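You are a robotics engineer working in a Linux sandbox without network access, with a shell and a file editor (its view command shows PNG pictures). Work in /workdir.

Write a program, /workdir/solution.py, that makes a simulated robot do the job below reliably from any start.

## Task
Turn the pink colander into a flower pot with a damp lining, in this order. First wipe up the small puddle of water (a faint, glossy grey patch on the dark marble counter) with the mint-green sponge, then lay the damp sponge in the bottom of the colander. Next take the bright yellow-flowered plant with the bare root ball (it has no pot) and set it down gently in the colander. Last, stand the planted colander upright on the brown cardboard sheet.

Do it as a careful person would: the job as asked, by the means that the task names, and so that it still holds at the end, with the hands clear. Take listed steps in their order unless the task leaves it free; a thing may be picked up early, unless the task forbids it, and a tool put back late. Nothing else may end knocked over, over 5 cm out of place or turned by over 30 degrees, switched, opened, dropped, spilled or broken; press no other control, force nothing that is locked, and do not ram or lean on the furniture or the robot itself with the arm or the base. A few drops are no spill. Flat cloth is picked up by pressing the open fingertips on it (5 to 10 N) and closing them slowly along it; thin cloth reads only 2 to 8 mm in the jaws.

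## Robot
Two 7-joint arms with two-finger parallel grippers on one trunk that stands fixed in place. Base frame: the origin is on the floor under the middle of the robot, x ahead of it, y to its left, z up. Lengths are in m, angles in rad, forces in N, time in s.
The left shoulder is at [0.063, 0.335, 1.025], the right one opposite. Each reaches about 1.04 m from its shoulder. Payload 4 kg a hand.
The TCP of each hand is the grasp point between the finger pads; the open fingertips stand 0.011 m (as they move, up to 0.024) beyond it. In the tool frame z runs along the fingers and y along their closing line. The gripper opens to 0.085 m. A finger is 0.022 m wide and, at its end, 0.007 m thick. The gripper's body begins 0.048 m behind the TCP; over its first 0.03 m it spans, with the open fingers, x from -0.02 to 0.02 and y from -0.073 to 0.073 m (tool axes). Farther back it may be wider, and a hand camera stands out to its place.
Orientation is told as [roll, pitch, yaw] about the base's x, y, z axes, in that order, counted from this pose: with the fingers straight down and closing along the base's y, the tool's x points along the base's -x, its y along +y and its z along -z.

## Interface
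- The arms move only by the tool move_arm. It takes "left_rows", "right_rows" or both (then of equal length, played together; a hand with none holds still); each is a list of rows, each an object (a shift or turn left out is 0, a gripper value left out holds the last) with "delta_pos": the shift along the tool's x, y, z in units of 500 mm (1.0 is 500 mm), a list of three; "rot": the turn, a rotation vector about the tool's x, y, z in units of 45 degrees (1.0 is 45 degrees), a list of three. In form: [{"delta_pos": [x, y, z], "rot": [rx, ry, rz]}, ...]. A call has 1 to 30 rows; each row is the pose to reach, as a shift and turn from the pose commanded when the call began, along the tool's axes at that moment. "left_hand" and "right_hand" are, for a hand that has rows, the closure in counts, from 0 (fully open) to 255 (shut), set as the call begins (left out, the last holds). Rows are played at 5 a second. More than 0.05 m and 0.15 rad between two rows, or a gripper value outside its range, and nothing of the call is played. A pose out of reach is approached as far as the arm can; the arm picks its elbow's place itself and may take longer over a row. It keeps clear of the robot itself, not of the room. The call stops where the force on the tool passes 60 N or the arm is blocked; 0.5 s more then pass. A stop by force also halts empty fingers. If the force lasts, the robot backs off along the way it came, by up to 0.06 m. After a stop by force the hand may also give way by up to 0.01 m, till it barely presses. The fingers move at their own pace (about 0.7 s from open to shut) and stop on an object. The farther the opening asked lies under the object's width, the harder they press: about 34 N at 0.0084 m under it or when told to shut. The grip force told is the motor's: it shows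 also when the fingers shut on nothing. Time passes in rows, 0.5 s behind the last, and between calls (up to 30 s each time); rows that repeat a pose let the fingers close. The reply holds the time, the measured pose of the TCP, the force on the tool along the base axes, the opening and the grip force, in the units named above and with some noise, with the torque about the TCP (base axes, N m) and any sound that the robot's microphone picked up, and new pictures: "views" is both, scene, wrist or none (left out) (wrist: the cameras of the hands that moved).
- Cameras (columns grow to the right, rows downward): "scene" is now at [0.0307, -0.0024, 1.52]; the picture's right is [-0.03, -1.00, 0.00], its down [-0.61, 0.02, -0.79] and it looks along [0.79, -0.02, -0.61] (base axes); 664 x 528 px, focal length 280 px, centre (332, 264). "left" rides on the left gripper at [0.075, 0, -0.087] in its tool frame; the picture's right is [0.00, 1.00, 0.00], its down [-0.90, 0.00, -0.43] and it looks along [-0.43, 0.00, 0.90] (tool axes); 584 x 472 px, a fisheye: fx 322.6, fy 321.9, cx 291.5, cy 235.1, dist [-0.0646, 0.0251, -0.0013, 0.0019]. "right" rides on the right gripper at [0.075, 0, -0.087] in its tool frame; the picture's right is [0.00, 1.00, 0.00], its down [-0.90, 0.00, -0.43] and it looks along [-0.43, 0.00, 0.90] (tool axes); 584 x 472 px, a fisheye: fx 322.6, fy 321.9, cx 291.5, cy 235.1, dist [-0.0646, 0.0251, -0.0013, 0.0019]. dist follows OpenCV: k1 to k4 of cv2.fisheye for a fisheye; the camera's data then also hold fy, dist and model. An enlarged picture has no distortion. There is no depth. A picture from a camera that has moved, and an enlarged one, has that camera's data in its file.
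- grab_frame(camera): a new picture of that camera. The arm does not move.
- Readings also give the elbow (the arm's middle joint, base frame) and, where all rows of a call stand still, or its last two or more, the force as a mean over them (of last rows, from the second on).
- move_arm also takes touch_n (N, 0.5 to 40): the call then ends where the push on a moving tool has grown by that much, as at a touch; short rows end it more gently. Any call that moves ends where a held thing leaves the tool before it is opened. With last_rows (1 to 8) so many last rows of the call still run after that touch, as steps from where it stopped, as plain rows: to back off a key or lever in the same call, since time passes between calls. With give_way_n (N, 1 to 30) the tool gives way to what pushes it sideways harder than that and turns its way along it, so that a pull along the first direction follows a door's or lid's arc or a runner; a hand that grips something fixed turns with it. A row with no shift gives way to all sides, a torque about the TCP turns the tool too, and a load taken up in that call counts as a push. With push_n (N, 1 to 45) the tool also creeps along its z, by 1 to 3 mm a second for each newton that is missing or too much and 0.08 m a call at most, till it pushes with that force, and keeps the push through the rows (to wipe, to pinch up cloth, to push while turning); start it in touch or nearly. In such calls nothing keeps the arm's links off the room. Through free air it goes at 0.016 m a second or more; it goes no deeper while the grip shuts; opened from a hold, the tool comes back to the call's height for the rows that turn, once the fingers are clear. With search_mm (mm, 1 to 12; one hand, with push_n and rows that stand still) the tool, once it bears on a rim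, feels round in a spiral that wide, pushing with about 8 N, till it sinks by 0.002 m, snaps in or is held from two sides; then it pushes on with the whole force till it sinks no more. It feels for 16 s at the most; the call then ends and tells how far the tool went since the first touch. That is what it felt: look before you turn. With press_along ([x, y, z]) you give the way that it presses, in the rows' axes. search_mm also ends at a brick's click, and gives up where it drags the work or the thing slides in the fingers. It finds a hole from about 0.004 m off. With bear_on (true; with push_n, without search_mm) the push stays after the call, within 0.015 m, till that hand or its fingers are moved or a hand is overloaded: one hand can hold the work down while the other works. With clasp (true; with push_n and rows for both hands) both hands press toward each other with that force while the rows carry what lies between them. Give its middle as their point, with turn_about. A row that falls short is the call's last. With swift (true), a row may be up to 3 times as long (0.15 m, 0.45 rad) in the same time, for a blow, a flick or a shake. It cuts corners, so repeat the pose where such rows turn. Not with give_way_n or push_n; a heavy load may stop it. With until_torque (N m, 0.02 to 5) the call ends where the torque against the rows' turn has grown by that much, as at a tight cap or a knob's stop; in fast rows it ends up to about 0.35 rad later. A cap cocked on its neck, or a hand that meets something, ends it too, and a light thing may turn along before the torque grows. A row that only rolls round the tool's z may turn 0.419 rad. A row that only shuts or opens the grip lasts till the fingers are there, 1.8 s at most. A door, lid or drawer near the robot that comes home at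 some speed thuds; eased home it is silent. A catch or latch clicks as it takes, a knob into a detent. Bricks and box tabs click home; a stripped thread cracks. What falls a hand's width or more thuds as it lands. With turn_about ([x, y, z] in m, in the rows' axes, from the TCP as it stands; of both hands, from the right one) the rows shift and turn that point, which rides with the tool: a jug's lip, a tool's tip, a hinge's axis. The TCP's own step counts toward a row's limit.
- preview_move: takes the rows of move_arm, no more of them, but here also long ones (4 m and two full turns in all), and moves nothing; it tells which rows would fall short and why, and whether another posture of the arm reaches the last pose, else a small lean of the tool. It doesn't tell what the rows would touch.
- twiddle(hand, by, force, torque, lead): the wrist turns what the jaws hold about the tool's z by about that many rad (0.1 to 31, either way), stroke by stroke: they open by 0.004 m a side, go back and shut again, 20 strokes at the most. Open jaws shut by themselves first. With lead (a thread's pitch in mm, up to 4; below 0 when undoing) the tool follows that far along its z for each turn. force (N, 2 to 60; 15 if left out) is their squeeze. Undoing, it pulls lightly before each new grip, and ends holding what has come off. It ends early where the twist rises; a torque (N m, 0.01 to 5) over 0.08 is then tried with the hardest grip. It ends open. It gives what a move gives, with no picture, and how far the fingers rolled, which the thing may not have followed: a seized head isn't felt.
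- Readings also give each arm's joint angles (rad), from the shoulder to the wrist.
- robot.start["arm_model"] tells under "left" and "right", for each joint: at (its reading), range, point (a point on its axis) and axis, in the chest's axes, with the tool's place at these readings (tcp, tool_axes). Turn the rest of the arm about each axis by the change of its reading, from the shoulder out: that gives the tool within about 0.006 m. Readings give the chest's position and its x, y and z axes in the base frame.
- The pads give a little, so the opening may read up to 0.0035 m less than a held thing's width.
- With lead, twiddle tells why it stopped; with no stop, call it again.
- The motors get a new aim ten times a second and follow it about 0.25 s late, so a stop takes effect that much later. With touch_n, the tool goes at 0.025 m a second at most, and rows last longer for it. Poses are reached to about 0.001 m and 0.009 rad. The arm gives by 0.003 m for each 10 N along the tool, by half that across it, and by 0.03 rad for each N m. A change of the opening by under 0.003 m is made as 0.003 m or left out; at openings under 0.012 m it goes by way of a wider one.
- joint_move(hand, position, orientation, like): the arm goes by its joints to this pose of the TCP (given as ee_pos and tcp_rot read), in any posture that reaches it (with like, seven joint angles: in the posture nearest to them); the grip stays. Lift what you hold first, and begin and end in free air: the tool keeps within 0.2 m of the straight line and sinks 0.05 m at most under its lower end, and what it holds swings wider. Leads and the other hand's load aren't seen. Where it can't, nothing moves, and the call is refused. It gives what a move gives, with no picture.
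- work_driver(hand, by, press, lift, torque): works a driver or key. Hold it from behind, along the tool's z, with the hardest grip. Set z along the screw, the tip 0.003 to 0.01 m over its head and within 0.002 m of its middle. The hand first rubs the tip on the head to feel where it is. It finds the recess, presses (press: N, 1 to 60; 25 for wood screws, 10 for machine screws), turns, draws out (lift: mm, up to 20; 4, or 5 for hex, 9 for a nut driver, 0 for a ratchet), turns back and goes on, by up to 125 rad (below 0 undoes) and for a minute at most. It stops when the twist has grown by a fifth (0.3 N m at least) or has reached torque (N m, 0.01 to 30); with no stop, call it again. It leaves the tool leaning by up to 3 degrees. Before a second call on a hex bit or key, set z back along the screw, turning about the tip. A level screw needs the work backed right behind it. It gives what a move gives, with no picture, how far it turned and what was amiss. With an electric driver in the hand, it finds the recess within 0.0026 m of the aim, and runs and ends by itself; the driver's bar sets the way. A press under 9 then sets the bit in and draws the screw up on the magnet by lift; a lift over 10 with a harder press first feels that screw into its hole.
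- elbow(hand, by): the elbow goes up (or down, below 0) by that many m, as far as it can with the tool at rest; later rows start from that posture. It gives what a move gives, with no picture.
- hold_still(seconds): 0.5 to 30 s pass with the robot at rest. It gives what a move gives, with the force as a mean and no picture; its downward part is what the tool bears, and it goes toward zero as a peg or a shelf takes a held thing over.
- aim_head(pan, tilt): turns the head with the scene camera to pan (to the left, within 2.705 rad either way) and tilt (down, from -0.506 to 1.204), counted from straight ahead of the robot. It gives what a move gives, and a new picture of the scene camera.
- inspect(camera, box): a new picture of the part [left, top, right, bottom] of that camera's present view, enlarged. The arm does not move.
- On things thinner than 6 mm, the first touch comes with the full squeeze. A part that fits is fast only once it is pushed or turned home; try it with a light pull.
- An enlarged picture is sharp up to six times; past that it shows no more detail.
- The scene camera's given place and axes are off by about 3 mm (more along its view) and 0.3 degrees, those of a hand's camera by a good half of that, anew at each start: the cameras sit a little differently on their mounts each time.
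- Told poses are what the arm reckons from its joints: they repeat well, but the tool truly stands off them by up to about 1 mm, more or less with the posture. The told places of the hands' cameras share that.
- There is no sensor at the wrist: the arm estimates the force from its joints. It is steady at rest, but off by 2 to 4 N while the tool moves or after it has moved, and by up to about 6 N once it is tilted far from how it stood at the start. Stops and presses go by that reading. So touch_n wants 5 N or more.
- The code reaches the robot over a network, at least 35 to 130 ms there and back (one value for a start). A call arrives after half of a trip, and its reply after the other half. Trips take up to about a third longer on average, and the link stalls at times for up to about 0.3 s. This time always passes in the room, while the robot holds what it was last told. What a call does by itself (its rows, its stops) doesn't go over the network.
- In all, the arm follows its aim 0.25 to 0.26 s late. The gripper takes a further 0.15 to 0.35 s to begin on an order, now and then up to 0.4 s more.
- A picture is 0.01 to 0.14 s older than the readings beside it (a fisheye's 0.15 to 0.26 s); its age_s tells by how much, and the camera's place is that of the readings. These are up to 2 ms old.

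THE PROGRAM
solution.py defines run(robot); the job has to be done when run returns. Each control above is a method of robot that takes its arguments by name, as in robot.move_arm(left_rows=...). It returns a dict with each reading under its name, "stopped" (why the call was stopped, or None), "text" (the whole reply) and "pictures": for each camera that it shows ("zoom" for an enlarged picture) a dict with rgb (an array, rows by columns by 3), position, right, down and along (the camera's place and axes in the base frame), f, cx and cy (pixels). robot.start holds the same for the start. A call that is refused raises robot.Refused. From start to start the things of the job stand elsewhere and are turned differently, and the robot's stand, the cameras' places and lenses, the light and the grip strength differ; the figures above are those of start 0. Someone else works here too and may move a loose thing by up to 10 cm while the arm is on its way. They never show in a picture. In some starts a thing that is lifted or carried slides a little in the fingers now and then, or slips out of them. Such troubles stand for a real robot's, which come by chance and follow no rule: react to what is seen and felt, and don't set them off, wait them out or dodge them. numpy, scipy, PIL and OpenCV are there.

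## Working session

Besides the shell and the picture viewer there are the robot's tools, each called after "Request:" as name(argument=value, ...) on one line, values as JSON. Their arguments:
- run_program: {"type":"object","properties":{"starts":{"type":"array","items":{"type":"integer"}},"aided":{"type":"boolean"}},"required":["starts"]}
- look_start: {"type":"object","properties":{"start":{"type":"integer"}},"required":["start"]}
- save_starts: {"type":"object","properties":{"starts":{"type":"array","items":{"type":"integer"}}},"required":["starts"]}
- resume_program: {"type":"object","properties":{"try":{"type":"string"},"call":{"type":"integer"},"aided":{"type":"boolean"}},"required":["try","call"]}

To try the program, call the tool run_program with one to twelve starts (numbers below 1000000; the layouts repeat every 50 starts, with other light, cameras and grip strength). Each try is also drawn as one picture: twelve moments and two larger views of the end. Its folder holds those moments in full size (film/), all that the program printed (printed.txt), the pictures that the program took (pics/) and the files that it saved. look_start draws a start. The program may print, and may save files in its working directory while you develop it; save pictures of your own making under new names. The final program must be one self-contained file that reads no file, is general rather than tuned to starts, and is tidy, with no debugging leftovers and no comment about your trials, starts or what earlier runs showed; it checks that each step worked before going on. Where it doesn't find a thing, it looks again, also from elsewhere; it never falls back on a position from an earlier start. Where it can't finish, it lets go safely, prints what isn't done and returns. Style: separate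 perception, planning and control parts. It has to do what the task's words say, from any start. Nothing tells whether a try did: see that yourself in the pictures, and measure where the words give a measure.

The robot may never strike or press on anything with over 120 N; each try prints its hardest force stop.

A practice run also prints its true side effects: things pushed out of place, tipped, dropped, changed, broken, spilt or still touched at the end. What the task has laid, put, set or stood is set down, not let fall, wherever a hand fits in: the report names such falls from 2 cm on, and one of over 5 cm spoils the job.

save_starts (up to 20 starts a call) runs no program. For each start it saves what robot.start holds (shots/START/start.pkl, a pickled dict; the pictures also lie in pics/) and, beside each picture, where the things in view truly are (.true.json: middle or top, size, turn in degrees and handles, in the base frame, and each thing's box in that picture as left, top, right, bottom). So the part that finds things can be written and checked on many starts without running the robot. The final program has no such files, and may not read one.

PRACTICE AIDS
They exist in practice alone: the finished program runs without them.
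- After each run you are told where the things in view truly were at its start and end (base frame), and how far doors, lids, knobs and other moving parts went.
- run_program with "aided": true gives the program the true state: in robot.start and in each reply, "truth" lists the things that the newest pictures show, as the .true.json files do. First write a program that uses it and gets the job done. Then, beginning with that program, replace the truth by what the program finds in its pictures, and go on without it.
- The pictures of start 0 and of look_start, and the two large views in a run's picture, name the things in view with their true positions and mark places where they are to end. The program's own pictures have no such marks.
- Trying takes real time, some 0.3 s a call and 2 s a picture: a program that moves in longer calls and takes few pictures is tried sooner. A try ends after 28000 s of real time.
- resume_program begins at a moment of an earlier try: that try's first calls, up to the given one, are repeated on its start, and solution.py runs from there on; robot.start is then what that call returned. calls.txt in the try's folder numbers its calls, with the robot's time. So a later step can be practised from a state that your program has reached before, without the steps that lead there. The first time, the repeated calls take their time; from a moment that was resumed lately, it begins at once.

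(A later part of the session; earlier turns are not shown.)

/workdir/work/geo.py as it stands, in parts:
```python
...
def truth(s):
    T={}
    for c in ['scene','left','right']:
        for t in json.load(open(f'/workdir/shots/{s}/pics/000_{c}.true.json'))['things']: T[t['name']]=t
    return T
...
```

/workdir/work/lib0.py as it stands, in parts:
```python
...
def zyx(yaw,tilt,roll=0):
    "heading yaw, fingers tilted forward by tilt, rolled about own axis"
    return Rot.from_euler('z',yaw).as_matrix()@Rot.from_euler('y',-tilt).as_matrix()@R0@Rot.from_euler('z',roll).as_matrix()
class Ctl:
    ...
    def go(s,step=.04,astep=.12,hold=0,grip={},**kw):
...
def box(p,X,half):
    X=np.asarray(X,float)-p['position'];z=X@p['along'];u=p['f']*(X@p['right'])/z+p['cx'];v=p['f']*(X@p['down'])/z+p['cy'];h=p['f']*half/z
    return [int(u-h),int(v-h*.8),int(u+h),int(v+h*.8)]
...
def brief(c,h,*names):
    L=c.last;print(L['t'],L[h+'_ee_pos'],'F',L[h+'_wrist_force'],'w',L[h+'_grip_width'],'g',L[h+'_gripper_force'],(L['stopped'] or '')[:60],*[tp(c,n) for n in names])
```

```bash
cd /workdir && ls . work runs && cat work/lib0.py work/kin.py work/geo.py work/m.py && cat work/e1.py
```

```text
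.:
pics
runs
shots
solution.py
start0
work

runs:
003_start10
004_start10
005_start10
006_start10
007_start10
008_start10
009_start10
010_start10
011_start10
011_start8
012_start20
012_start22
012_start24
012_start8
013_start20
014_start24
014_start8

work:
a.png
a.py
e1.py
geo.py
kin.py
lib0.py
m.py
m0.png
m12.png
m18.png
m24.png
m6.png
mont.py
import numpy as np, cv2, pickle
from scipy.spatial.transform import Rotation as Rot
R0=np.diag([-1.,1.,-1.])
def rpy(r,p,y): return Rot.from_euler('xyz',[r,p,y]).as_matrix()@R0
def zyx(yaw,tilt,roll=0):
    "heading yaw, fingers tilted forward by tilt, rolled about own axis"
    return Rot.from_euler('z',yaw).as_matrix()@Rot.from_euler('y',-tilt).as_matrix()@R0@Rot.from_euler('z',roll).as_matrix()
class Ctl:
    def __init__(s,robot):
        s.r=robot;s.last=robot.start;s.n=0
    def pose(s,h):
        return np.array(s.last[h+'_ee_pos']),rpy(*s.last[h+'_tcp_rot'])
    def rows(s,h,path):
        p,R=s.pose(h)
        return [dict(delta_pos=(R.T@(q-p)/.5).tolist(),rot=(Rot.from_matrix(R.T@Q).as_rotvec()/(np.pi/4)).tolist()) for q,Q in path]
    def go(s,step=.04,astep=.12,hold=0,grip={},**kw):
        T={h:kw.pop(h) for h in('left','right') if h in kw}
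        n=1;S={}
        for h,(q,Q) in T.items():
            p,R=s.pose(h);q=p if q is None else np.array(q,float);Q=R if Q is None else Q
            w=Rot.from_matrix(R.T@Q).as_rotvec();S[h]=(p,R,q-p,w)
            n=max(n,int(np.ceil(np.linalg.norm(q-p)/step)),int(np.ceil(np.linalg.norm(w)/astep)))
        P={h:[(p+d*min(i,n)/n,R@Rot.from_rotvec(w*min(i,n)/n).as_matrix()) for i in range(1,n+1+hold)] for h,(p,R,d,w) in S.items()}
        return s.play(P,grip,**kw)
    def play(s,P,grip={},**kw):
        n=len(next(iter(P.values())));views=kw.pop('views',None)
        for i in range(0,n,30):
            a={h+'_rows':s.rows(h,P[h][i:i+30]) for h in P}
            for h,g in grip.items():a[h+'_hand']=int(g)
            if views and i+30>=n:a['views']=views
            s.last=s.r.move_arm(**a,**kw)
            if s.last['stopped']:break
        s.log(P);return s.last
    def log(s,hs):
        L=s.last
        print('t',L['t'],'stop',L['stopped'],*[f"\n   {h} {L[h+'_ee_pos']} {L[h+'_tcp_rot']} F{L[h+'_wrist_force']} T{L[h+'_torque']} w{L[h+'_grip_width']} g{L[h+'_gripper_force']} el{L[h+'_elbow']}" for h in hs])
def box(p,X,half):
    X=np.asarray(X,float)-p['position'];z=X@p['along'];u=p['f']*(X@p['right'])/z+p['cx'];v=p['f']*(X@p['down'])/z+p['cy'];h=p['f']*half/z
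    return [int(u-h),int(v-h*.8),int(u+h),int(v+h*.8)]
def torpy(R): return Rot.from_matrix(R@R0.T).as_euler('xyz').tolist()
def jm(c,h,p,R,like=None):
    kw={} if like is None else dict(like=[float(x) for x in like])
    c.last=c.r.joint_move(hand=h,position=[float(x) for x in p],orientation=torpy(R),**kw);c.log([h]);print('   q',c.last[h+'_joint angles'])
def tr(c,name):
    for t in c.last.get('truth',[]):
        if t['name']==name: print('   TRUTH',t);return t
def cnt(w): return int(round(np.interp(w,[0,.0355,.085],[255,150,0])))
def tp(c,name):
    for t in c.last.get('truth',[]):
        if t['name']==name: return ' '.join(str(t[k]) for k in('centre','yaw','tilt') if k in t)+' |'
def brief(c,h,*names):
    L=c.last;print(L['t'],L[h+'_ee_pos'],'F',L[h+'_wrist_force'],'w',L[h+'_grip_width'],'g',L[h+'_gripper_force'],(L['stopped'] or '')[:60],*[tp(c,n) for n in names])
import numpy as np
from scipy.spatial.transform import Rotation as Rot
class Arm:
    def __init__(s,start,h):
        m=start['arm_model'][h];c=np.array(start['chest position'])
        s.at=np.array(m['at']);s.lim=np.array(m['range']);s.pt=np.array(m['point'])+c
        s.ax=np.array(m['axis']);s.ax/=np.linalg.norm(s.ax,axis=1)[:,None]
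        s.tcp=np.array(m['tcp'])+c;s.R=Rot.from_matrix(np.array(m['tool_axes']).T).as_matrix()
        s.K=np.array([[[0,-a[2],a[1]],[a[2],0,-a[0]],[-a[1],a[0],0]] for a in s.ax]);s.K2=s.K@s.K
    def fk(s,q):
        d=q-s.at;E=np.eye(3)+np.sin(d)[:,None,None]*s.K+(1-np.cos(d))[:,None,None]*s.K2
        R=np.eye(3);t=np.zeros(3);P=np.zeros((7,3));A=np.zeros((7,3))
        for i in range(7):
            P[i]=R@s.pt[i]+t;A[i]=R@s.ax[i];R=R@E[i];t=P[i]-R@s.pt[i]
        return R@s.tcp+t,R@s.R,P,A
    def ik(s,p,R,q,it=60,margin=.03):
        q=np.array(q,float)
        for _ in range(it):
            x,Q,P,A=s.fk(q);e=np.r_[p-x,.3*Rot.from_matrix(R@Q.T).as_rotvec()]
            if np.linalg.norm(e)<5e-4:return q,True
            J=np.vstack([np.cross(A,x-P).T,.3*A.T])
            free=np.ones(7)
            for k in range(3):
                Jf=J*free;dq=Jf.T@np.linalg.solve(Jf@Jf.T+1e-4*np.eye(6),e);dq*=min(1,.3/max(abs(dq).max(),1e-9))
                bad=((q+dq<s.lim[:,0]+margin)|(q+dq>s.lim[:,1]-margin))&(free>0)
                if not bad.any():break
                free[bad]=0
            q=np.clip(q+dq,s.lim[:,0]+margin,s.lim[:,1]-margin)
        return q,False
def posture(a,p,R,seeds=16):
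    rng=np.random.default_rng(0);out=[]
    for k in range(seeds):
        q=np.array([rng.uniform(0,1.5),rng.uniform(0,1),rng.uniform(-.5,.8),rng.uniform(1,2.2),rng.uniform(-1.5,1.5),rng.uniform(-1.5,1.5),rng.uniform(-1,1)])
        q,ok=a.ik(p,R,q,margin=.15)
        if ok: out.append((a.fk(q)[2][3][2]-.02*abs(q[6])-.02*abs(q[4]),q))
    return max(out,key=lambda t:t[0])[1] if out else None
import pickle,json,numpy as np,cv2
def proj(p,X):
    X=np.asarray(X,float)-np.asarray(p['position'])
    x=X@np.asarray(p['right']);y=X@np.asarray(p['down']);z=X@np.asarray(p['along'])
    if p.get('model')=='fisheye':
        r=np.hypot(x,y)+1e-12;th=np.arctan2(r,z);k=p['dist']
        td=th*(1+k[0]*th**2+k[1]*th**4+k[2]*th**6+k[3]*th**8)
        return np.stack([p['f']*td*x/r+p['cx'],p['fy']*td*y/r+p['cy']],-1)
    return np.stack([p['f']*x/z+p['cx'],p.get('fy',p['f'])*y/z+p['cy']],-1)
def ortho(p,x0,x1,y0,y1,z,res):
    xs=np.arange(x1,x0,-res);ys=np.arange(y1,y0,-res)
    X,Y=np.meshgrid(xs,ys,indexing='ij')
    uv=proj(p,np.stack([X,Y,np.full_like(X,z)],-1)).astype(np.float32)
    return cv2.remap(p['rgb'],uv[...,0],uv[...,1],cv2.INTER_CUBIC)
def load(path):
    p=json.load(open(path.replace('.png','.json')));p['rgb']=cv2.imread(path)[...,::-1].copy()
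    for k in('position','right','down','along'):p[k]=np.array(p[k])
    return p
def truth(s):
    T={}
    for c in ['scene','left','right']:
        for t in json.load(open(f'/workdir/shots/{s}/pics/000_{c}.true.json'))['things']: T[t['name']]=t
    return T
def ray(p,u,v):
    d=p['along']+np.multiply.outer((np.asarray(u)-p['cx'])/p['f'],p['right'])+np.multiply.outer((np.asarray(v)-p['cy'])/p['f'],p['down'])
    return d/np.linalg.norm(d,axis=-1,keepdims=True)
def tri(L):
    A=np.zeros((3,3));b=np.zeros(3)
    for p,u,v in L:
        d=ray(p,u,v);M=np.eye(3)-np.outer(d,d);A+=M;b+=M@p['position']
    return np.linalg.solve(A,b)
def side(p,c,half,z0,z1,res,gain=1):
    d=np.array(c[:2])-p['position'][:2];d/=np.linalg.norm(d);r=np.array([d[1],-d[0],0])
    S,Z=np.meshgrid(np.arange(-half,half,res),np.arange(z1,z0,-res))
    X=np.array([c[0],c[1],0])+S[...,None]*r+Z[...,None]*np.array([0,0,1])
    uv=proj(p,X).astype(np.float32);im=cv2.remap(p['rgb'],uv[...,0],uv[...,1],cv2.INTER_CUBIC)
    im=(255*(im/255.)**(1/gain)).astype(np.uint8);o=im.copy()
    for k in np.arange(-.2,.2,.02):
        x=int(round((k+half)/res));cv2.line(o,(x,0),(x,2000),(0,255,255),1);cv2.putText(im,'%d'%round(k*1000),(x-10,12),0,.4,(255,0,0))
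    for k in np.arange(.91,1.2,.02):
        y=int(round((z1-k)/res));cv2.line(o,(0,y),(2000,y),(0,255,255),1);cv2.putText(im,'%d'%round(k*1000-910),(0,y),0,.4,(255,0,0))
    return cv2.addWeighted(im,.8,o,.2,0)
import cv2,numpy as np,glob,sys,os
# m.py rundir|last cols width names...
d=sys.argv[1]
if d=='last': d=sorted(glob.glob('/workdir/runs/*'))[-1]
elif not os.path.isdir(d): d=sorted(glob.glob(f'/workdir/runs/{d}*'))[-1]
n=int(sys.argv[2]);w=int(sys.argv[3]);L=[]
for a in sys.argv[4:]:
    for f in sorted(glob.glob(f'{d}/pics/{a}*.png') or glob.glob(f'{d}/{a}*.png') or glob.glob(f'{d}/{a}*.jpg')):
        im=cv2.resize(cv2.imread(f),(w,int(w*.8)),interpolation=cv2.INTER_AREA);cv2.putText(im,os.path.basename(f)[:-4],(4,16),0,.55,(0,0,255),2);L.append(im)
while len(L)%n:L.append(L[0]*0)
cv2.imwrite('/workdir/work/a.png',np.vstack([np.hstack(L[i:i+n]) for i in range(0,len(L),n)]))
def axis(c):
    for t in c.last['truth']:
        if t['name']=='yellow kalanchoe':
            y=np.radians(t['yaw']);return np.array(t['centre'])+Rot.from_euler('z',y).apply([.002,-.0096,-.071]),t['yaw'],t['tilt']
def run(robot):
    c=Ctl(robot);c.log=lambda h:None
    A=Arm(robot.start,'right')
    jm(c,'left',[.22,.55,1.25],zyx(0,0,np.pi),[0,0,0,1.3,0,1.8,0])
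    robot.aim_head(pan=0.3,tilt=.8)
    home,_,_=axis(c)
    H0,H1=np.radians(25),np.radians(55);TH=np.radians(70)
    G=zyx(np.radians(42),TH,np.pi);a=G[:,2]
    p=home-.1*a+[0,0,.2];q=posture(A,p,G)
    jm(c,'right',p,G,q)
    def rep(tag):
        x,y,t=axis(c);p,R=c.pose('right');d=R.T@(x-p);L=c.last
        print(f" {tag}:{np.round(d*1000).astype(int)} r{(np.degrees(np.arctan2(-R[1,2],-R[0,2]))-y)%360:.0f} t{t}"+(f" w{L['right_grip_width']} g{L['right_gripper_force']}" if tag in('shut','moved') else '')+(L['stopped'] or '')[:50],end='')
        return t
    for k in range(6):
        G=zyx(H0,TH,np.pi);a=G[:,2];pl,_,_=axis(c);pl[2]=.952
        c.go(right=(pl-.07*a,G),step=.03)
        c.go(right=(pl,G),step=.01,hold=1);rep('in')
        c.go(right=(None,None),grip={'right':45},hold=3);rep('shut')
        c.go(right=(pl+[0,0,.018],G),step=.006);rep('up')
        G=zyx(H1,TH-np.radians(15),np.pi)
        c.go(right=(home+[0,0,.02],G),step=.02,astep=.08,hold=2);rep('moved')
        c.go(right=(home+[0,0,.0075],G),step=.004)
        c.go(right=(None,None),grip={'right':0},hold=3);rep('open')
        c.go(right=(home+[0,0,.0075]-.09*G[:,2],G),step=.008);t=rep('out');print(' off',np.round((axis(c)[0]-home)*1000))
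        if t>20:break
```

```bash
cd /workdir && cat runs/007_start10/calls.txt && cat runs/007_start10/printed.txt | cut -c1-220 | tail -80; cat shots/10/pics/*scene.true.json
```

```text
1 6.4 s joint_move
2 15.9 s joint_move
3 17.1 s aim_head
4 18.9 s move_arm
5 20.7 s move_arm
6 22.6 s move_arm
7 24.4 s move_arm
8 26.3 s move_arm
9 28.1 s move_arm
10 29.9 s move_arm
11 31.7 s move_arm
12 33.5 s move_arm
13 35.3 s move_arm
14 37.1 s move_arm
15 39.5 s move_arm
16 41.1 s move_arm
17 42.8 s move_arm
18 44.6 s move_arm
19 46.0 s move_arm
20 47.8 s move_arm
21 49.6 s move_arm
22 51.2 s move_arm
23 52.4 s move_arm
24 54.0 s move_arm
25 56.1 s move_arm
26 58.9 s move_arm
27 60.1 s move_arm
28 62.9 s move_arm
29 63.0 s inspect
30 65.8 s move_arm
31 68.8 s move_arm
32 71.3 s move_arm
33 73.5 s move_arm
34 75.7 s move_arm
35 76.8 s move_arm
36 80.5 s move_arm
37 83.0 s move_arm
38 86.3 s move_arm
39 88.3 s move_arm
40 90.2 s move_arm
41 92.6 s move_arm
42 94.7 s move_arm
43 96.3 s move_arm
44 96.5 s inspect
t 65.8 stop None 
   right [0.4783, 0.0061, 1.1205] [0.003, 0.002, 2.531] F[-0.8, -0.5, 0.6] T[0.12, -0.05, 0.09] w0.0542 g3.3 el[0.2469, -0.2, 1.3779]
t 68.8 stop None 
   right [0.4776, 0.0046, 0.9905] [-0.004, -0.002, 2.531] F[-0.4, -0.6, -0.2] T[0.17, -0.14, 0.16] w0.0542 g3.5 el[0.2519, -0.2011, 1.3769]
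   TRUTH {'name': 'mint sponge', 'centre': [0.478, 0.005, 0.976], 'corners': [[0.42, 0.005, 0.978], [0.498, -0.049, 0.973], [0.536, 0.004, 0.973], [0.458, 0.059, 0.976]], 'top_z': 0.988}
t 71.3 stop stopped in row 9 (right hand): the force on the tool changed by as much as was asked; the commanded pose now lies on the row's line, as far along as the tool got 
   right [0.4782, 0.0053, 0.9646] [-0.004, -0.002, 2.531] F[-1.0, -0.4, 2.9] T[0.1, -0.2, 0.17] w0.055 g3.2 el[0.26, -0.2, 1.372]
   TRUTH {'name': 'mint sponge', 'centre': [0.478, 0.005, 0.957], 'corners': [[0.421, 0.006, 0.954], [0.497, -0.048, 0.961], [0.535, 0.006, 0.961], [0.458, 0.058, 0.954]], 'top_z': 0.972}
   TRUTH {'name': 'colander', 'centre': [0.478, 0.005, 0.976], 'size': [0.288, 0.241, 0.132], 'yaw': 77.0, 'tilt': 0, 'foot_top_z': [0.91, 1.042], 'handles': [[0.491, 0.141, 1.034], [0.465, -0.131, 1.034]]}
t 73.5 stop None 
   right [0.4781, 0.0051, 0.9642] [-0.004, -0.002, 2.531] F[0.0, -1.2, 1.3] T[0.28, 0.04, 0.26] w0.0757 g0.0 el[0.26, -0.2, 1.372]
t 75.7 stop None 
   right [0.4777, 0.0046, 1.1498] [-0.004, -0.002, 2.531] F[-0.7, 0.2, 1.0] T[0.12, -0.14, 0.07] w0.0757 g0.1 el[0.2509, -0.1979, 1.3761]
   TRUTH {'name': 'mint sponge', 'centre': [0.478, 0.005, 0.963], 'corners': [[0.42, 0.005, 0.965], [0.5, -0.048, 0.962], [0.536, 0.005, 0.962], [0.456, 0.059, 0.962]], 'top_z': 0.975}
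   TRUTH {'name': 'colander', 'centre': [0.478, 0.005, 0.976], 'size': [0.288, 0.241, 0.132], 'yaw': 77.0, 'tilt': 0, 'foot_top_z': [0.91, 1.042], 'handles': [[0.491, 0.141, 1.034], [0.465, -0.131, 1.034]]}
t 76.8 stop None 
   right [0.4466, 0.0054, 1.2114] [-0.002, 0.004, 2.529] F[-1.8, -0.6, 1.7] T[0.24, -0.2, 0.01] w0.085 g0.0 el[0.241, -0.1831, 1.3752]
t 80.5 stop None 
   right [0.4941, 0.3431, 1.1944] [0.0, 1.218, -2.358] F[-0.4, -0.8, -0.4] T[0.16, -0.29, -0.04] w0.085 g0.1 el[0.1371, -0.1249, 1.3841]
[1.234, 0.545, 0.208, 1.3, 1.054, 0.25, -1.239]
t 83.0 stop None 
   right [0.5077, 0.356, 1.0372] [-0.007, 1.229, -2.363] F[-0.4, 0.4, -0.4] T[-0.05, -0.22, -0.01] w0.085 g0.2 el[0.034, 0.0248, 1.2501]
   TRUTH {'name': 'yellow kalanchoe', 'centre': [0.572, 0.413, 1.023], 'size': [0.104, 0.141, 0.225], 'yaw': 158.0, 'tilt': 0, 'foot_top_z': [0.91, 1.135]}
t 86.3 stop None 
   right [0.5679, 0.4172, 1.0051] [0.007, 1.222, -2.349] F[0.7, -1.5, -0.7] T[0.13, -0.36, 0.31] w0.085 g0.0 el[0.125, 0.037, 1.2211]
   TRUTH {'name': 'yellow kalanchoe', 'centre': [0.579, 0.42, 1.022], 'size': [0.104, 0.141, 0.225], 'yaw': 159.0, 'tilt': 0, 'foot_top_z': [0.91, 1.135]}
t 88.3 stop None 
   right [0.5676, 0.4171, 1.0049] [0.009, 1.22, -2.347] F[0.9, -1.4, -1.0] T[0.17, -0.33, 0.34] w0.0355 g0.1 el[0.125, 0.037, 1.2211]
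t 90.2 stop None 
   right [0.5678, 0.4169, 1.0051] [0.009, 1.222, -2.347] F[0.7, -1.2, 0.2] T[-0.03, -0.24, 0.23] w0.0289 g0.7 el[0.125, 0.037, 1.2211]
t 92.6 stop stopped in row 4 (right hand): the held thing left the tool; the commanded pose is now the measured one 
   right [0.5672, 0.4179, 1.0058] [-0.001, 1.22, -2.356] F[-1.0, -1.2, 0.8] T[0.09, -0.43, -0.04] w0.0257 g3.5 el[0.127, 0.035, 1.2229]
t 94.7 stop None 
   right [0.5672, 0.4184, 1.0066] [-0.006, 1.226, -2.36] F[0.2, -2.5, 1.1] T[0.1, -0.22, 0.08] w0.0246 g16.2 el[0.1238, 0.0371, 1.2199]
t 96.3 stop None 
   right [0.5684, 0.4168, 1.0345] [0.005, 1.216, -2.353] F[-0.1, 0.0, -2.8] T[-0.01, -0.23, -0.13] w0.0246 g17.6 el[0.1489, 0.0111, 1.255]
   TRUTH {'name': 'yellow kalanchoe', 'centre': [0.579, 0.423, 1.052], 'size': [0.104, 0.141, 0.225], 'yaw': 156.0, 'tilt': 3, 'foot_top_z': [0.936, 1.169]}
{"time_s": 0.0, "things": [{"name": "mint sponge", "centre": [0.5, -0.37, 0.922], "corners": [[0.442, -0.369, 0.923], [0.521, -0.424, 0.921], [0.558, -0.371, 0.921], [0.479, -0.316, 0.921]], "top_z": 0.934, "box": [493, 256, 539, 299]}, {"name": "colander", "centre": [0.478, 0.005, 0.976], "size": [0.288, 0.241, 0.132], "yaw": 77.0, "tilt": 0, "foot_top_z": [0.91, 1.042], "handles": [[0.491, 0.141, 1.034], [0.465, -0.131, 1.034]], "box": [297, 199, 429, 297]}, {"name": "yellow kalanchoe", "centre": [0.572, 0.413, 1.023], "size": [0.104, 0.141, 0.225], "yaw": 158.0, "tilt": 0, "foot_top_z": [0.91, 1.135], "box": [157, 150, 223, 238]}, {"name": "spray card", "top": [0.871, 0.134, 0.913], "size": [0.2, 0.16], "yaw": 98.0}]}
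```

View /workdir/start0/pics/000_scene.png

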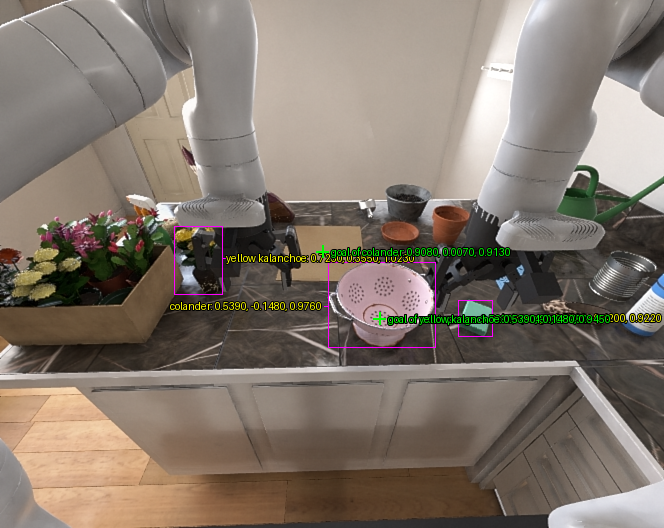

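```bash
cd /workdir && cat > work/a.py <<'E'
import sys;sys.path.insert(0,'work')
from geo import *
for s in range(30):
    T=truth(s)
    f=lambda n,k:(np.round(T[n][k][:2],3).tolist(),T[n].get('yaw')) if n in T else None
    print(s,'col',f('colander','centre'),'pl',f('yellow kalanchoe','centre'),'card',f('spray card','top'),'sp',f('mint sponge','centre'))
E
python work/a.py; ls runs/007_start10/pics
```

```text
0 col ([0.539, -0.148], -82.0) pl ([0.723, 0.355], -126.0) card ([0.908, 0.007], 177.0) sp ([0.55, -0.42], None)
1 col ([0.555, -0.087], -172.0) pl ([0.505, 0.403], -51.0) card ([0.921, 0.084], -86.0) sp ([0.55, -0.37], None)
2 col ([0.442, -0.058], -89.0) pl ([0.506, 0.363], 27.0) card ([0.848, 0.17], 84.0) sp ([0.5, -0.37], None)
3 col ([0.469, -0.054], -88.0) pl ([0.429, 0.388], -101.0) card ([0.825, 0.074], 9.0) sp ([0.5, -0.32], None)
4 col ([0.507, 0.029], -81.0) pl ([0.482, 0.351], -26.0) card ([0.89, 0.2], 173.0) sp ([0.55, -0.37], None)
5 col ([0.557, -0.184], -3.0) pl ([0.595, 0.334], 147.0) card ([0.87, -0.038], 90.0) sp ([0.55, -0.42], None)
6 col ([0.534, -0.009], 72.0) pl ([0.491, 0.309], 142.0) card ([0.887, 0.015], 94.0) sp ([0.55, -0.37], None)
7 col ([0.466, -0.1], 79.0) pl ([0.419, 0.289], 53.0) card ([0.851, 0.051], 75.0) sp ([0.5, -0.42], None)
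8 col ([0.469, -0.07], -109.0) pl ([0.634, 0.395], 108.0) card ([0.86, 0.098], -178.0) sp ([0.5, -0.37], None)
9 col ([0.479, -0.059], -6.0) pl ([0.571, 0.353], -32.0) card ([0.851, 0.155], -101.0) sp ([0.5, -0.37], None)
10 col ([0.478, 0.005], 77.0) pl ([0.572, 0.413], 158.0) card ([0.871, 0.134], 98.0) sp ([0.5, -0.37], None)
11 col ([0.419, 0.065], 91.0) pl ([0.414, 0.423], 68.0) card ([0.808, 0.089], 1.0) sp ([0.45, -0.32], None)
12 col ([0.428, 0.026], 77.0) pl ([0.507, 0.42], -108.0) card ([0.805, 0.102], 91.0) sp ([0.45, -0.37], None)
13 col ([0.548, -0.013], 23.0) pl ([0.536, 0.235], -89.0) card ([0.907, 0.02], 90.0) sp ([0.55, -0.32], None)
14 col ([0.487, -0.079], 85.0) pl ([0.409, 0.478], -165.0) card ([0.835, 0.145], -77.0) sp ([0.5, -0.32], None)
15 col ([0.428, 0.021], 77.0) pl ([0.43, 0.4], -87.0) card ([0.765, 0.117], -95.0) sp ([0.45, -0.37], None)
16 col ([0.465, -0.056], -105.0) pl ([0.422, 0.398], 50.0) card ([0.831, 0.055], -88.0) sp ([0.5, -0.37], None)
17 col ([0.508, -0.095], 166.0) pl ([0.615, 0.206], 153.0) card ([0.888, -0.088], -93.0) sp ([0.5, -0.37], None)
18 col ([0.547, -0.077], 151.0) pl ([0.636, 0.266], 31.0) card ([0.921, -0.06], 81.0) sp ([0.55, -0.42], None)
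19 col ([0.431, -0.03], -2.0) pl ([0.418, 0.349], -18.0) card ([0.8, 0.093], 4.0) sp ([0.45, -0.32], None)
20 col ([0.477, 0.022], 170.0) pl ([0.61, 0.364], -145.0) card ([0.876, 0.121], -84.0) sp ([0.5, -0.32], None)
21 col ([0.476, 0.017], 15.0) pl ([0.419, 0.415], 110.0) card ([0.875, -0.003], -82.0) sp ([0.5, -0.37], None)
22 col ([0.412, 0.079], 86.0) pl ([0.594, 0.372], -55.0) card ([0.805, 0.046], -83.0) sp ([0.45, -0.32], None)
23 col ([0.454, -0.042], 84.0) pl ([0.365, 0.316], 111.0) card ([0.809, -0.031], 88.0) sp ([0.45, -0.42], None)
24 col ([0.513, -0.061], 20.0) pl ([0.632, 0.379], 17.0) card ([0.882, -0.101], 89.0) sp ([0.5, -0.37], None)
25 col ([0.402, -0.074], 94.0) pl ([0.501, 0.379], 42.0) card ([0.811, 0.11], 77.0) sp ([0.45, -0.37], None)
26 col ([0.455, -0.087], 26.0) pl ([0.43, 0.361], 41.0) card ([0.823, -0.08], 90.0) sp ([0.45, -0.42], None)
27 col ([0.478, 0.022], 77.0) pl ([0.6, 0.451], 97.0) card ([0.832, 0.019], 83.0) sp ([0.5, -0.37], None)
28 col ([0.537, -0.025], -179.0) pl ([0.562, 0.35], 149.0) card ([0.909, 0.079], -92.0) sp ([0.55, -0.37], None)
29 col ([0.42, -0.087], -75.0) pl ([0.496, 0.354], -97.0) card ([0.776, -0.049], -78.0) sp ([0.45, -0.42], None)
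040_zoom.json
040_zoom.png
042_right.json
042_right.png
044_right.json
044_right.png
046_right.json
046_right.png
050_right.json
050_right.png
050_scene.json
050_scene.png
051_right.json
051_right.png
051_scene.json
051_scene.png
057_right.json
057_right.png
057_scene.json
057_scene.png
058_zoom.json
058_zoom.png
```

```bash
cd /workdir && cat > work/e2.py <<'E'
def axis(c):
    for t in c.last['truth']:
        if t['name']=='yellow kalanchoe':
            y=np.radians(t['yaw']);return np.array(t['centre'])+Rot.from_euler('z',y).apply([.002,-.0096,-.071]),t['yaw'],t['tilt']
def run(robot):
    c=Ctl(robot);c.log=lambda h:None
    N=('yellow kalanchoe','colander','mint sponge')
    def rep(tag):
        print(tag,end=' ');brief(c,'right',*N);print('     el',c.last['right_elbow'])
    G=zyx(np.radians(45),np.radians(70),np.pi);a=G[:,2];pl,_,_=axis(c);pl[2]=.952
    c.go(right=(pl-.09*a,G),step=.02);rep('pre')
    c.go(right=(pl,G),step=.01,hold=1);rep('in')
    c.go(right=(None,None),grip={'right':45},hold=3);rep('shut')
    c.go(right=(pl+[0,0,.03],G),step=.008);rep('up')
    G=zyx(np.radians(50),np.radians(55),np.pi)
    c.go(right=(pl+[0,0,.17],G),step=.02,astep=.08);rep('high')
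    G=zyx(np.radians(65),np.radians(53),np.pi);a=G[:,2]
    tgt=np.array([.478,.005,1.12])+.010*np.array([a[0],a[1],0])/np.hypot(a[0],a[1])
    c.go(right=(tgt,G),step=.03,astep=.08,views='both');rep('over')
    tgt[2]=1.045
    c.go(right=(tgt,G),step=.015,hold=2);rep('low')
    for z in (1.035,1.03,1.026,1.022,1.018):
        tgt[2]=z;c.go(right=(tgt,G),step=.004,hold=3);rep('z');print(c.last.get('right_mean force'))
    c.go(right=(None,None),grip={'right':0},hold=3,views='both');rep('open')
    c.go(right=(tgt-.05*a,G),step=.008);rep('out')
    c.go(right=(tgt-.12*a,G),step=.008,hold=3,views='both');rep('out')
    robot.inspect(camera='scene',box=box(c.last['pictures']['scene'],[.478,.005,1.03],.2))
E
cat work/lib0.py work/kin.py work/e2.py > solution.py
```

```text
(no output)
```

Request:
resume_program(try="007_start10", call=37, aided=true)

```text
start 10: the program ran to its end; ended at 114 s after 16 calls; force stops 0; side effects: none; picture: runs/015_start10/film.png
truly, at the start (base frame, m): mint sponge middle [0.5, -0.37, 0.922]; colander middle [0.478, 0.005, 0.976], turned 77.0 degrees; yellow kalanchoe middle [0.572, 0.413, 1.023], turned 158.0 degrees; spray card top [0.871, 0.134, 0.913], turned 98.0 degrees
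truly, at the end (base frame, m): mint sponge middle [0.477, 0.004, 0.959]; colander middle [0.478, 0.005, 0.976], turned 77.0 degrees; yellow kalanchoe middle [0.511, 0.042, 1.079], turned 179.0 degrees; spray card top [0.871, 0.134, 0.913], turned 98.0 degrees; nursery pot middle [0.514, 0.585, 0.958], turned 90.0 degrees; cream kalanchoe middle [0.501, 0.698, 1.032], turned 90.0 degrees; nursery pot middle [0.514, 0.696, 0.958], turned 90.0 degrees
truly, parts that move: plant mister trigger turns from 0 (shut) to 20 (open) degrees: -0 at the start, -0 to -0 on the way, -0 at the end
 [0.572, 0.413, 1.023] 158.0 0 | [0.478, 0.005, 0.976] 77.0 0 | [0.478, 0.005, 0.963] |
     el [0.1161, 0.0621, 1.1671]
up 90.0 [0.5743, 0.4229, 0.9814] F [1.3, -0.2, -3.4] w 0.0803 g 40.5  [0.574, 0.414, 1.052] 159.0 0 | [0.478, 0.005, 0.976] 77.0 0 | [0.478, 0.005, 0.963] |
     el [0.1268, 0.0481, 1.1961]
high 92.8 [0.5733, 0.4219, 1.1215] F [-1.7, -0.5, -0.5] w 0.0796 g 36.2  [0.587, 0.428, 1.194] 163.0 15 | [0.478, 0.005, 0.976] 77.0 0 | [0.478, 0.005, 0.963] |
     el [0.2889, -0.0591, 1.251]
over 96.2 [0.4826, 0.0136, 1.1212] F [0.5, -1.7, -1.6] w 0.0796 g 35.7  [0.495, 0.026, 1.193] 178.0 17 | [0.478, 0.005, 0.976] 77.0 0 | [0.478, 0.005, 0.963] |
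     el [0.242, -0.4871, 1.37]
low 98.5 [0.4821, 0.0142, 1.0452] F [1.4, 0.9, -1.4] w 0.0776 g 37.7  [0.498, 0.031, 1.121] 179.0 19 | [0.478, 0.005, 0.976] 77.0 0 | [0.478, 0.005, 0.963] |
     el [0.2621, -0.4679, 1.3681]
z 100.3 [0.4828, 0.0144, 1.0346] F [0.5, 0.8, -0.8] w 0.0776 g 36.8  [0.498, 0.031, 1.111] 179.0 19 | [0.478, 0.005, 0.976] 77.0 0 | [0.478, 0.005, 0.963] |
     el [0.263, -0.4612, 1.3691]
[0.43, 0.6, -0.85]
z 101.9 [0.4819, 0.014, 1.0299] F [-0.4, 0.8, -1.1] w 0.0776 g 37.5  [0.497, 0.03, 1.106] 179.0 18 | [0.478, 0.005, 0.976] 77.0 0 | [0.478, 0.005, 0.963] |
     el [0.2648, -0.4611, 1.3678]
[-0.27, 0.51, -0.95]
z 103.3 [0.4823, 0.014, 1.026] F [0.3, -0.6, -1.1] w 0.0776 g 36.8  [0.497, 0.03, 1.103] 179.0 18 | [0.478, 0.005, 0.976] 77.0 0 | [0.478, 0.005, 0.963] |
     el [0.2639, -0.4571, 1.37]
[0.15, -0.52, -1.16]
z 104.9 [0.4822, 0.014, 1.0223] F [0.4, -0.2, -1.8] w 0.0776 g 37.2  [0.498, 0.03, 1.099] 179.0 19 | [0.478, 0.005, 0.976] 77.0 0 | [0.478, 0.005, 0.963] |
     el [0.267, -0.457, 1.3681]
[0.27, -0.23, -1.88]
z 106.5 [0.4823, 0.0144, 1.0183] F [0.2, 1.5, -1.7] w 0.0776 g 36.9  [0.498, 0.03, 1.095] 179.0 19 | [0.478, 0.005, 0.976] 77.0 0 | [0.478, 0.005, 0.963] |
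     el [0.2692, -0.455, 1.3682]
[0.08, 1.0, -1.59]
open 108.3 [0.4823, 0.0143, 1.0184] F [-0.6, 0.4, 0.4] w 0.085 g 0.1  [0.51, 0.043, 1.079] 179.0 27 | [0.478, 0.005, 0.976] 77.0 0 | [0.477, 0.004, 0.959] |
     el [0.2678, -0.4539, 1.3689]
out 110.4 [0.465, -0.0224, 1.0478] F [0.6, 2.0, 0.2] w 0.085 g 0.1  [0.511, 0.042, 1.079] 179.0 27 | [0.478, 0.005, 0.976] 77.0 0 | [0.477, 0.004, 0.959] |
     el [0.2379, -0.5049, 1.363]
out 113.4 [0.442, -0.073, 1.09] F [-0.7, 0.6, 1.2] w 0.085 g 0.0  [0.511, 0.042, 1.079] 179.0 27 | [0.478, 0.005, 0.976] 77.0 0 | [0.477, 0.004, 0.959] |
     el [0.194, -0.5679, 1.3451]
```

```bash
cd /workdir && head -c 1500 runs/015_start10/printed.txt; ls runs/015_start10/pics; python work/m.py 015 3 560 0
```

```text
pre 84.2 [0.514, 0.3633, 0.9827] F [-0.8, -1.3, -0.4] w 0.085 g 0.0  [0.572, 0.413, 1.023] 158.0 0 | [0.478, 0.005, 0.976] 77.0 0 | [0.478, 0.005, 0.963] |
     el [0.033, 0.0519, 1.1989]
in 86.8 [0.5732, 0.4225, 0.9517] F [0.2, -1.2, -0.1] w 0.085 g 0.0  [0.572, 0.413, 1.023] 158.0 0 | [0.478, 0.005, 0.976] 77.0 0 | [0.478, 0.005, 0.963] |
     el [0.1161, 0.062, 1.1661]
shut 88.6 [0.573, 0.4223, 0.9519] F [0.3, -1.3, 0.2] w 0.0803 g 39.7  [0.572, 0.413, 1.023] 158.0 0 | [0.478, 0.005, 0.976] 77.0 0 | [0.478, 0.005, 0.963] |
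     el [0.1161, 0.0621, 1.1671]
up 90.0 [0.5743, 0.4229, 0.9814] F [1.3, -0.2, -3.4] w 0.0803 g 40.5  [0.574, 0.414, 1.052] 159.0 0 | [0.478, 0.005, 0.976] 77.0 0 | [0.478, 0.005, 0.963] |
     el [0.1268, 0.0481, 1.1961]
high 92.8 [0.5733, 0.4219, 1.1215] F [-1.7, -0.5, -0.5] w 0.0796 g 36.2  [0.587, 0.428, 1.194] 163.0 15 | [0.478, 0.005, 0.976] 77.0 0 | [0.478, 0.005, 0.963] |
     el [0.2889, -0.0591, 1.251]
over 96.2 [0.4826, 0.0136, 1.1212] F [0.5, -1.7, -1.6] w 0.0796 g 35.7  [0.495, 0.026, 1.193] 178.0 17 | [0.478, 0.005, 0.976] 77.0 0 | [0.478, 0.005, 0.963] |
     el [0.242, -0.4871, 1.37]
low 98.5 [0.4821, 0.0142, 1.0452] F [1.4, 0.9, -1.4] w 0.0776 g 37.7  [0.498, 0.031, 1.121] 179.0 19 | [0.478, 0.005, 0.976] 77.0 0 | [0.478, 0.005, 0.963] |
     el [0.2621, -0.4679, 1.3681]
z 100.3 [0.4828, 0.0144, 1.0346] F [0.5, 0.8, -0.8] w 0.0776 g 36.8  [0.498, 0.031, 1.111] 179.0 19 | [0.478, 0.005, 0.976] 77.0 0 | [0.478, 0.005, 0.963] |
     el [0.053_right.json
053_right.png
053_scene.json
053_scene.png
060_right.json
060_right.png
060_scene.json
060_scene.png
068_right.json
068_right.png
068_scene.json
068_scene.png
070_right.json
070_right.png
070_scene.json
070_scene.png
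071_zoom.json
071_zoom.png
```

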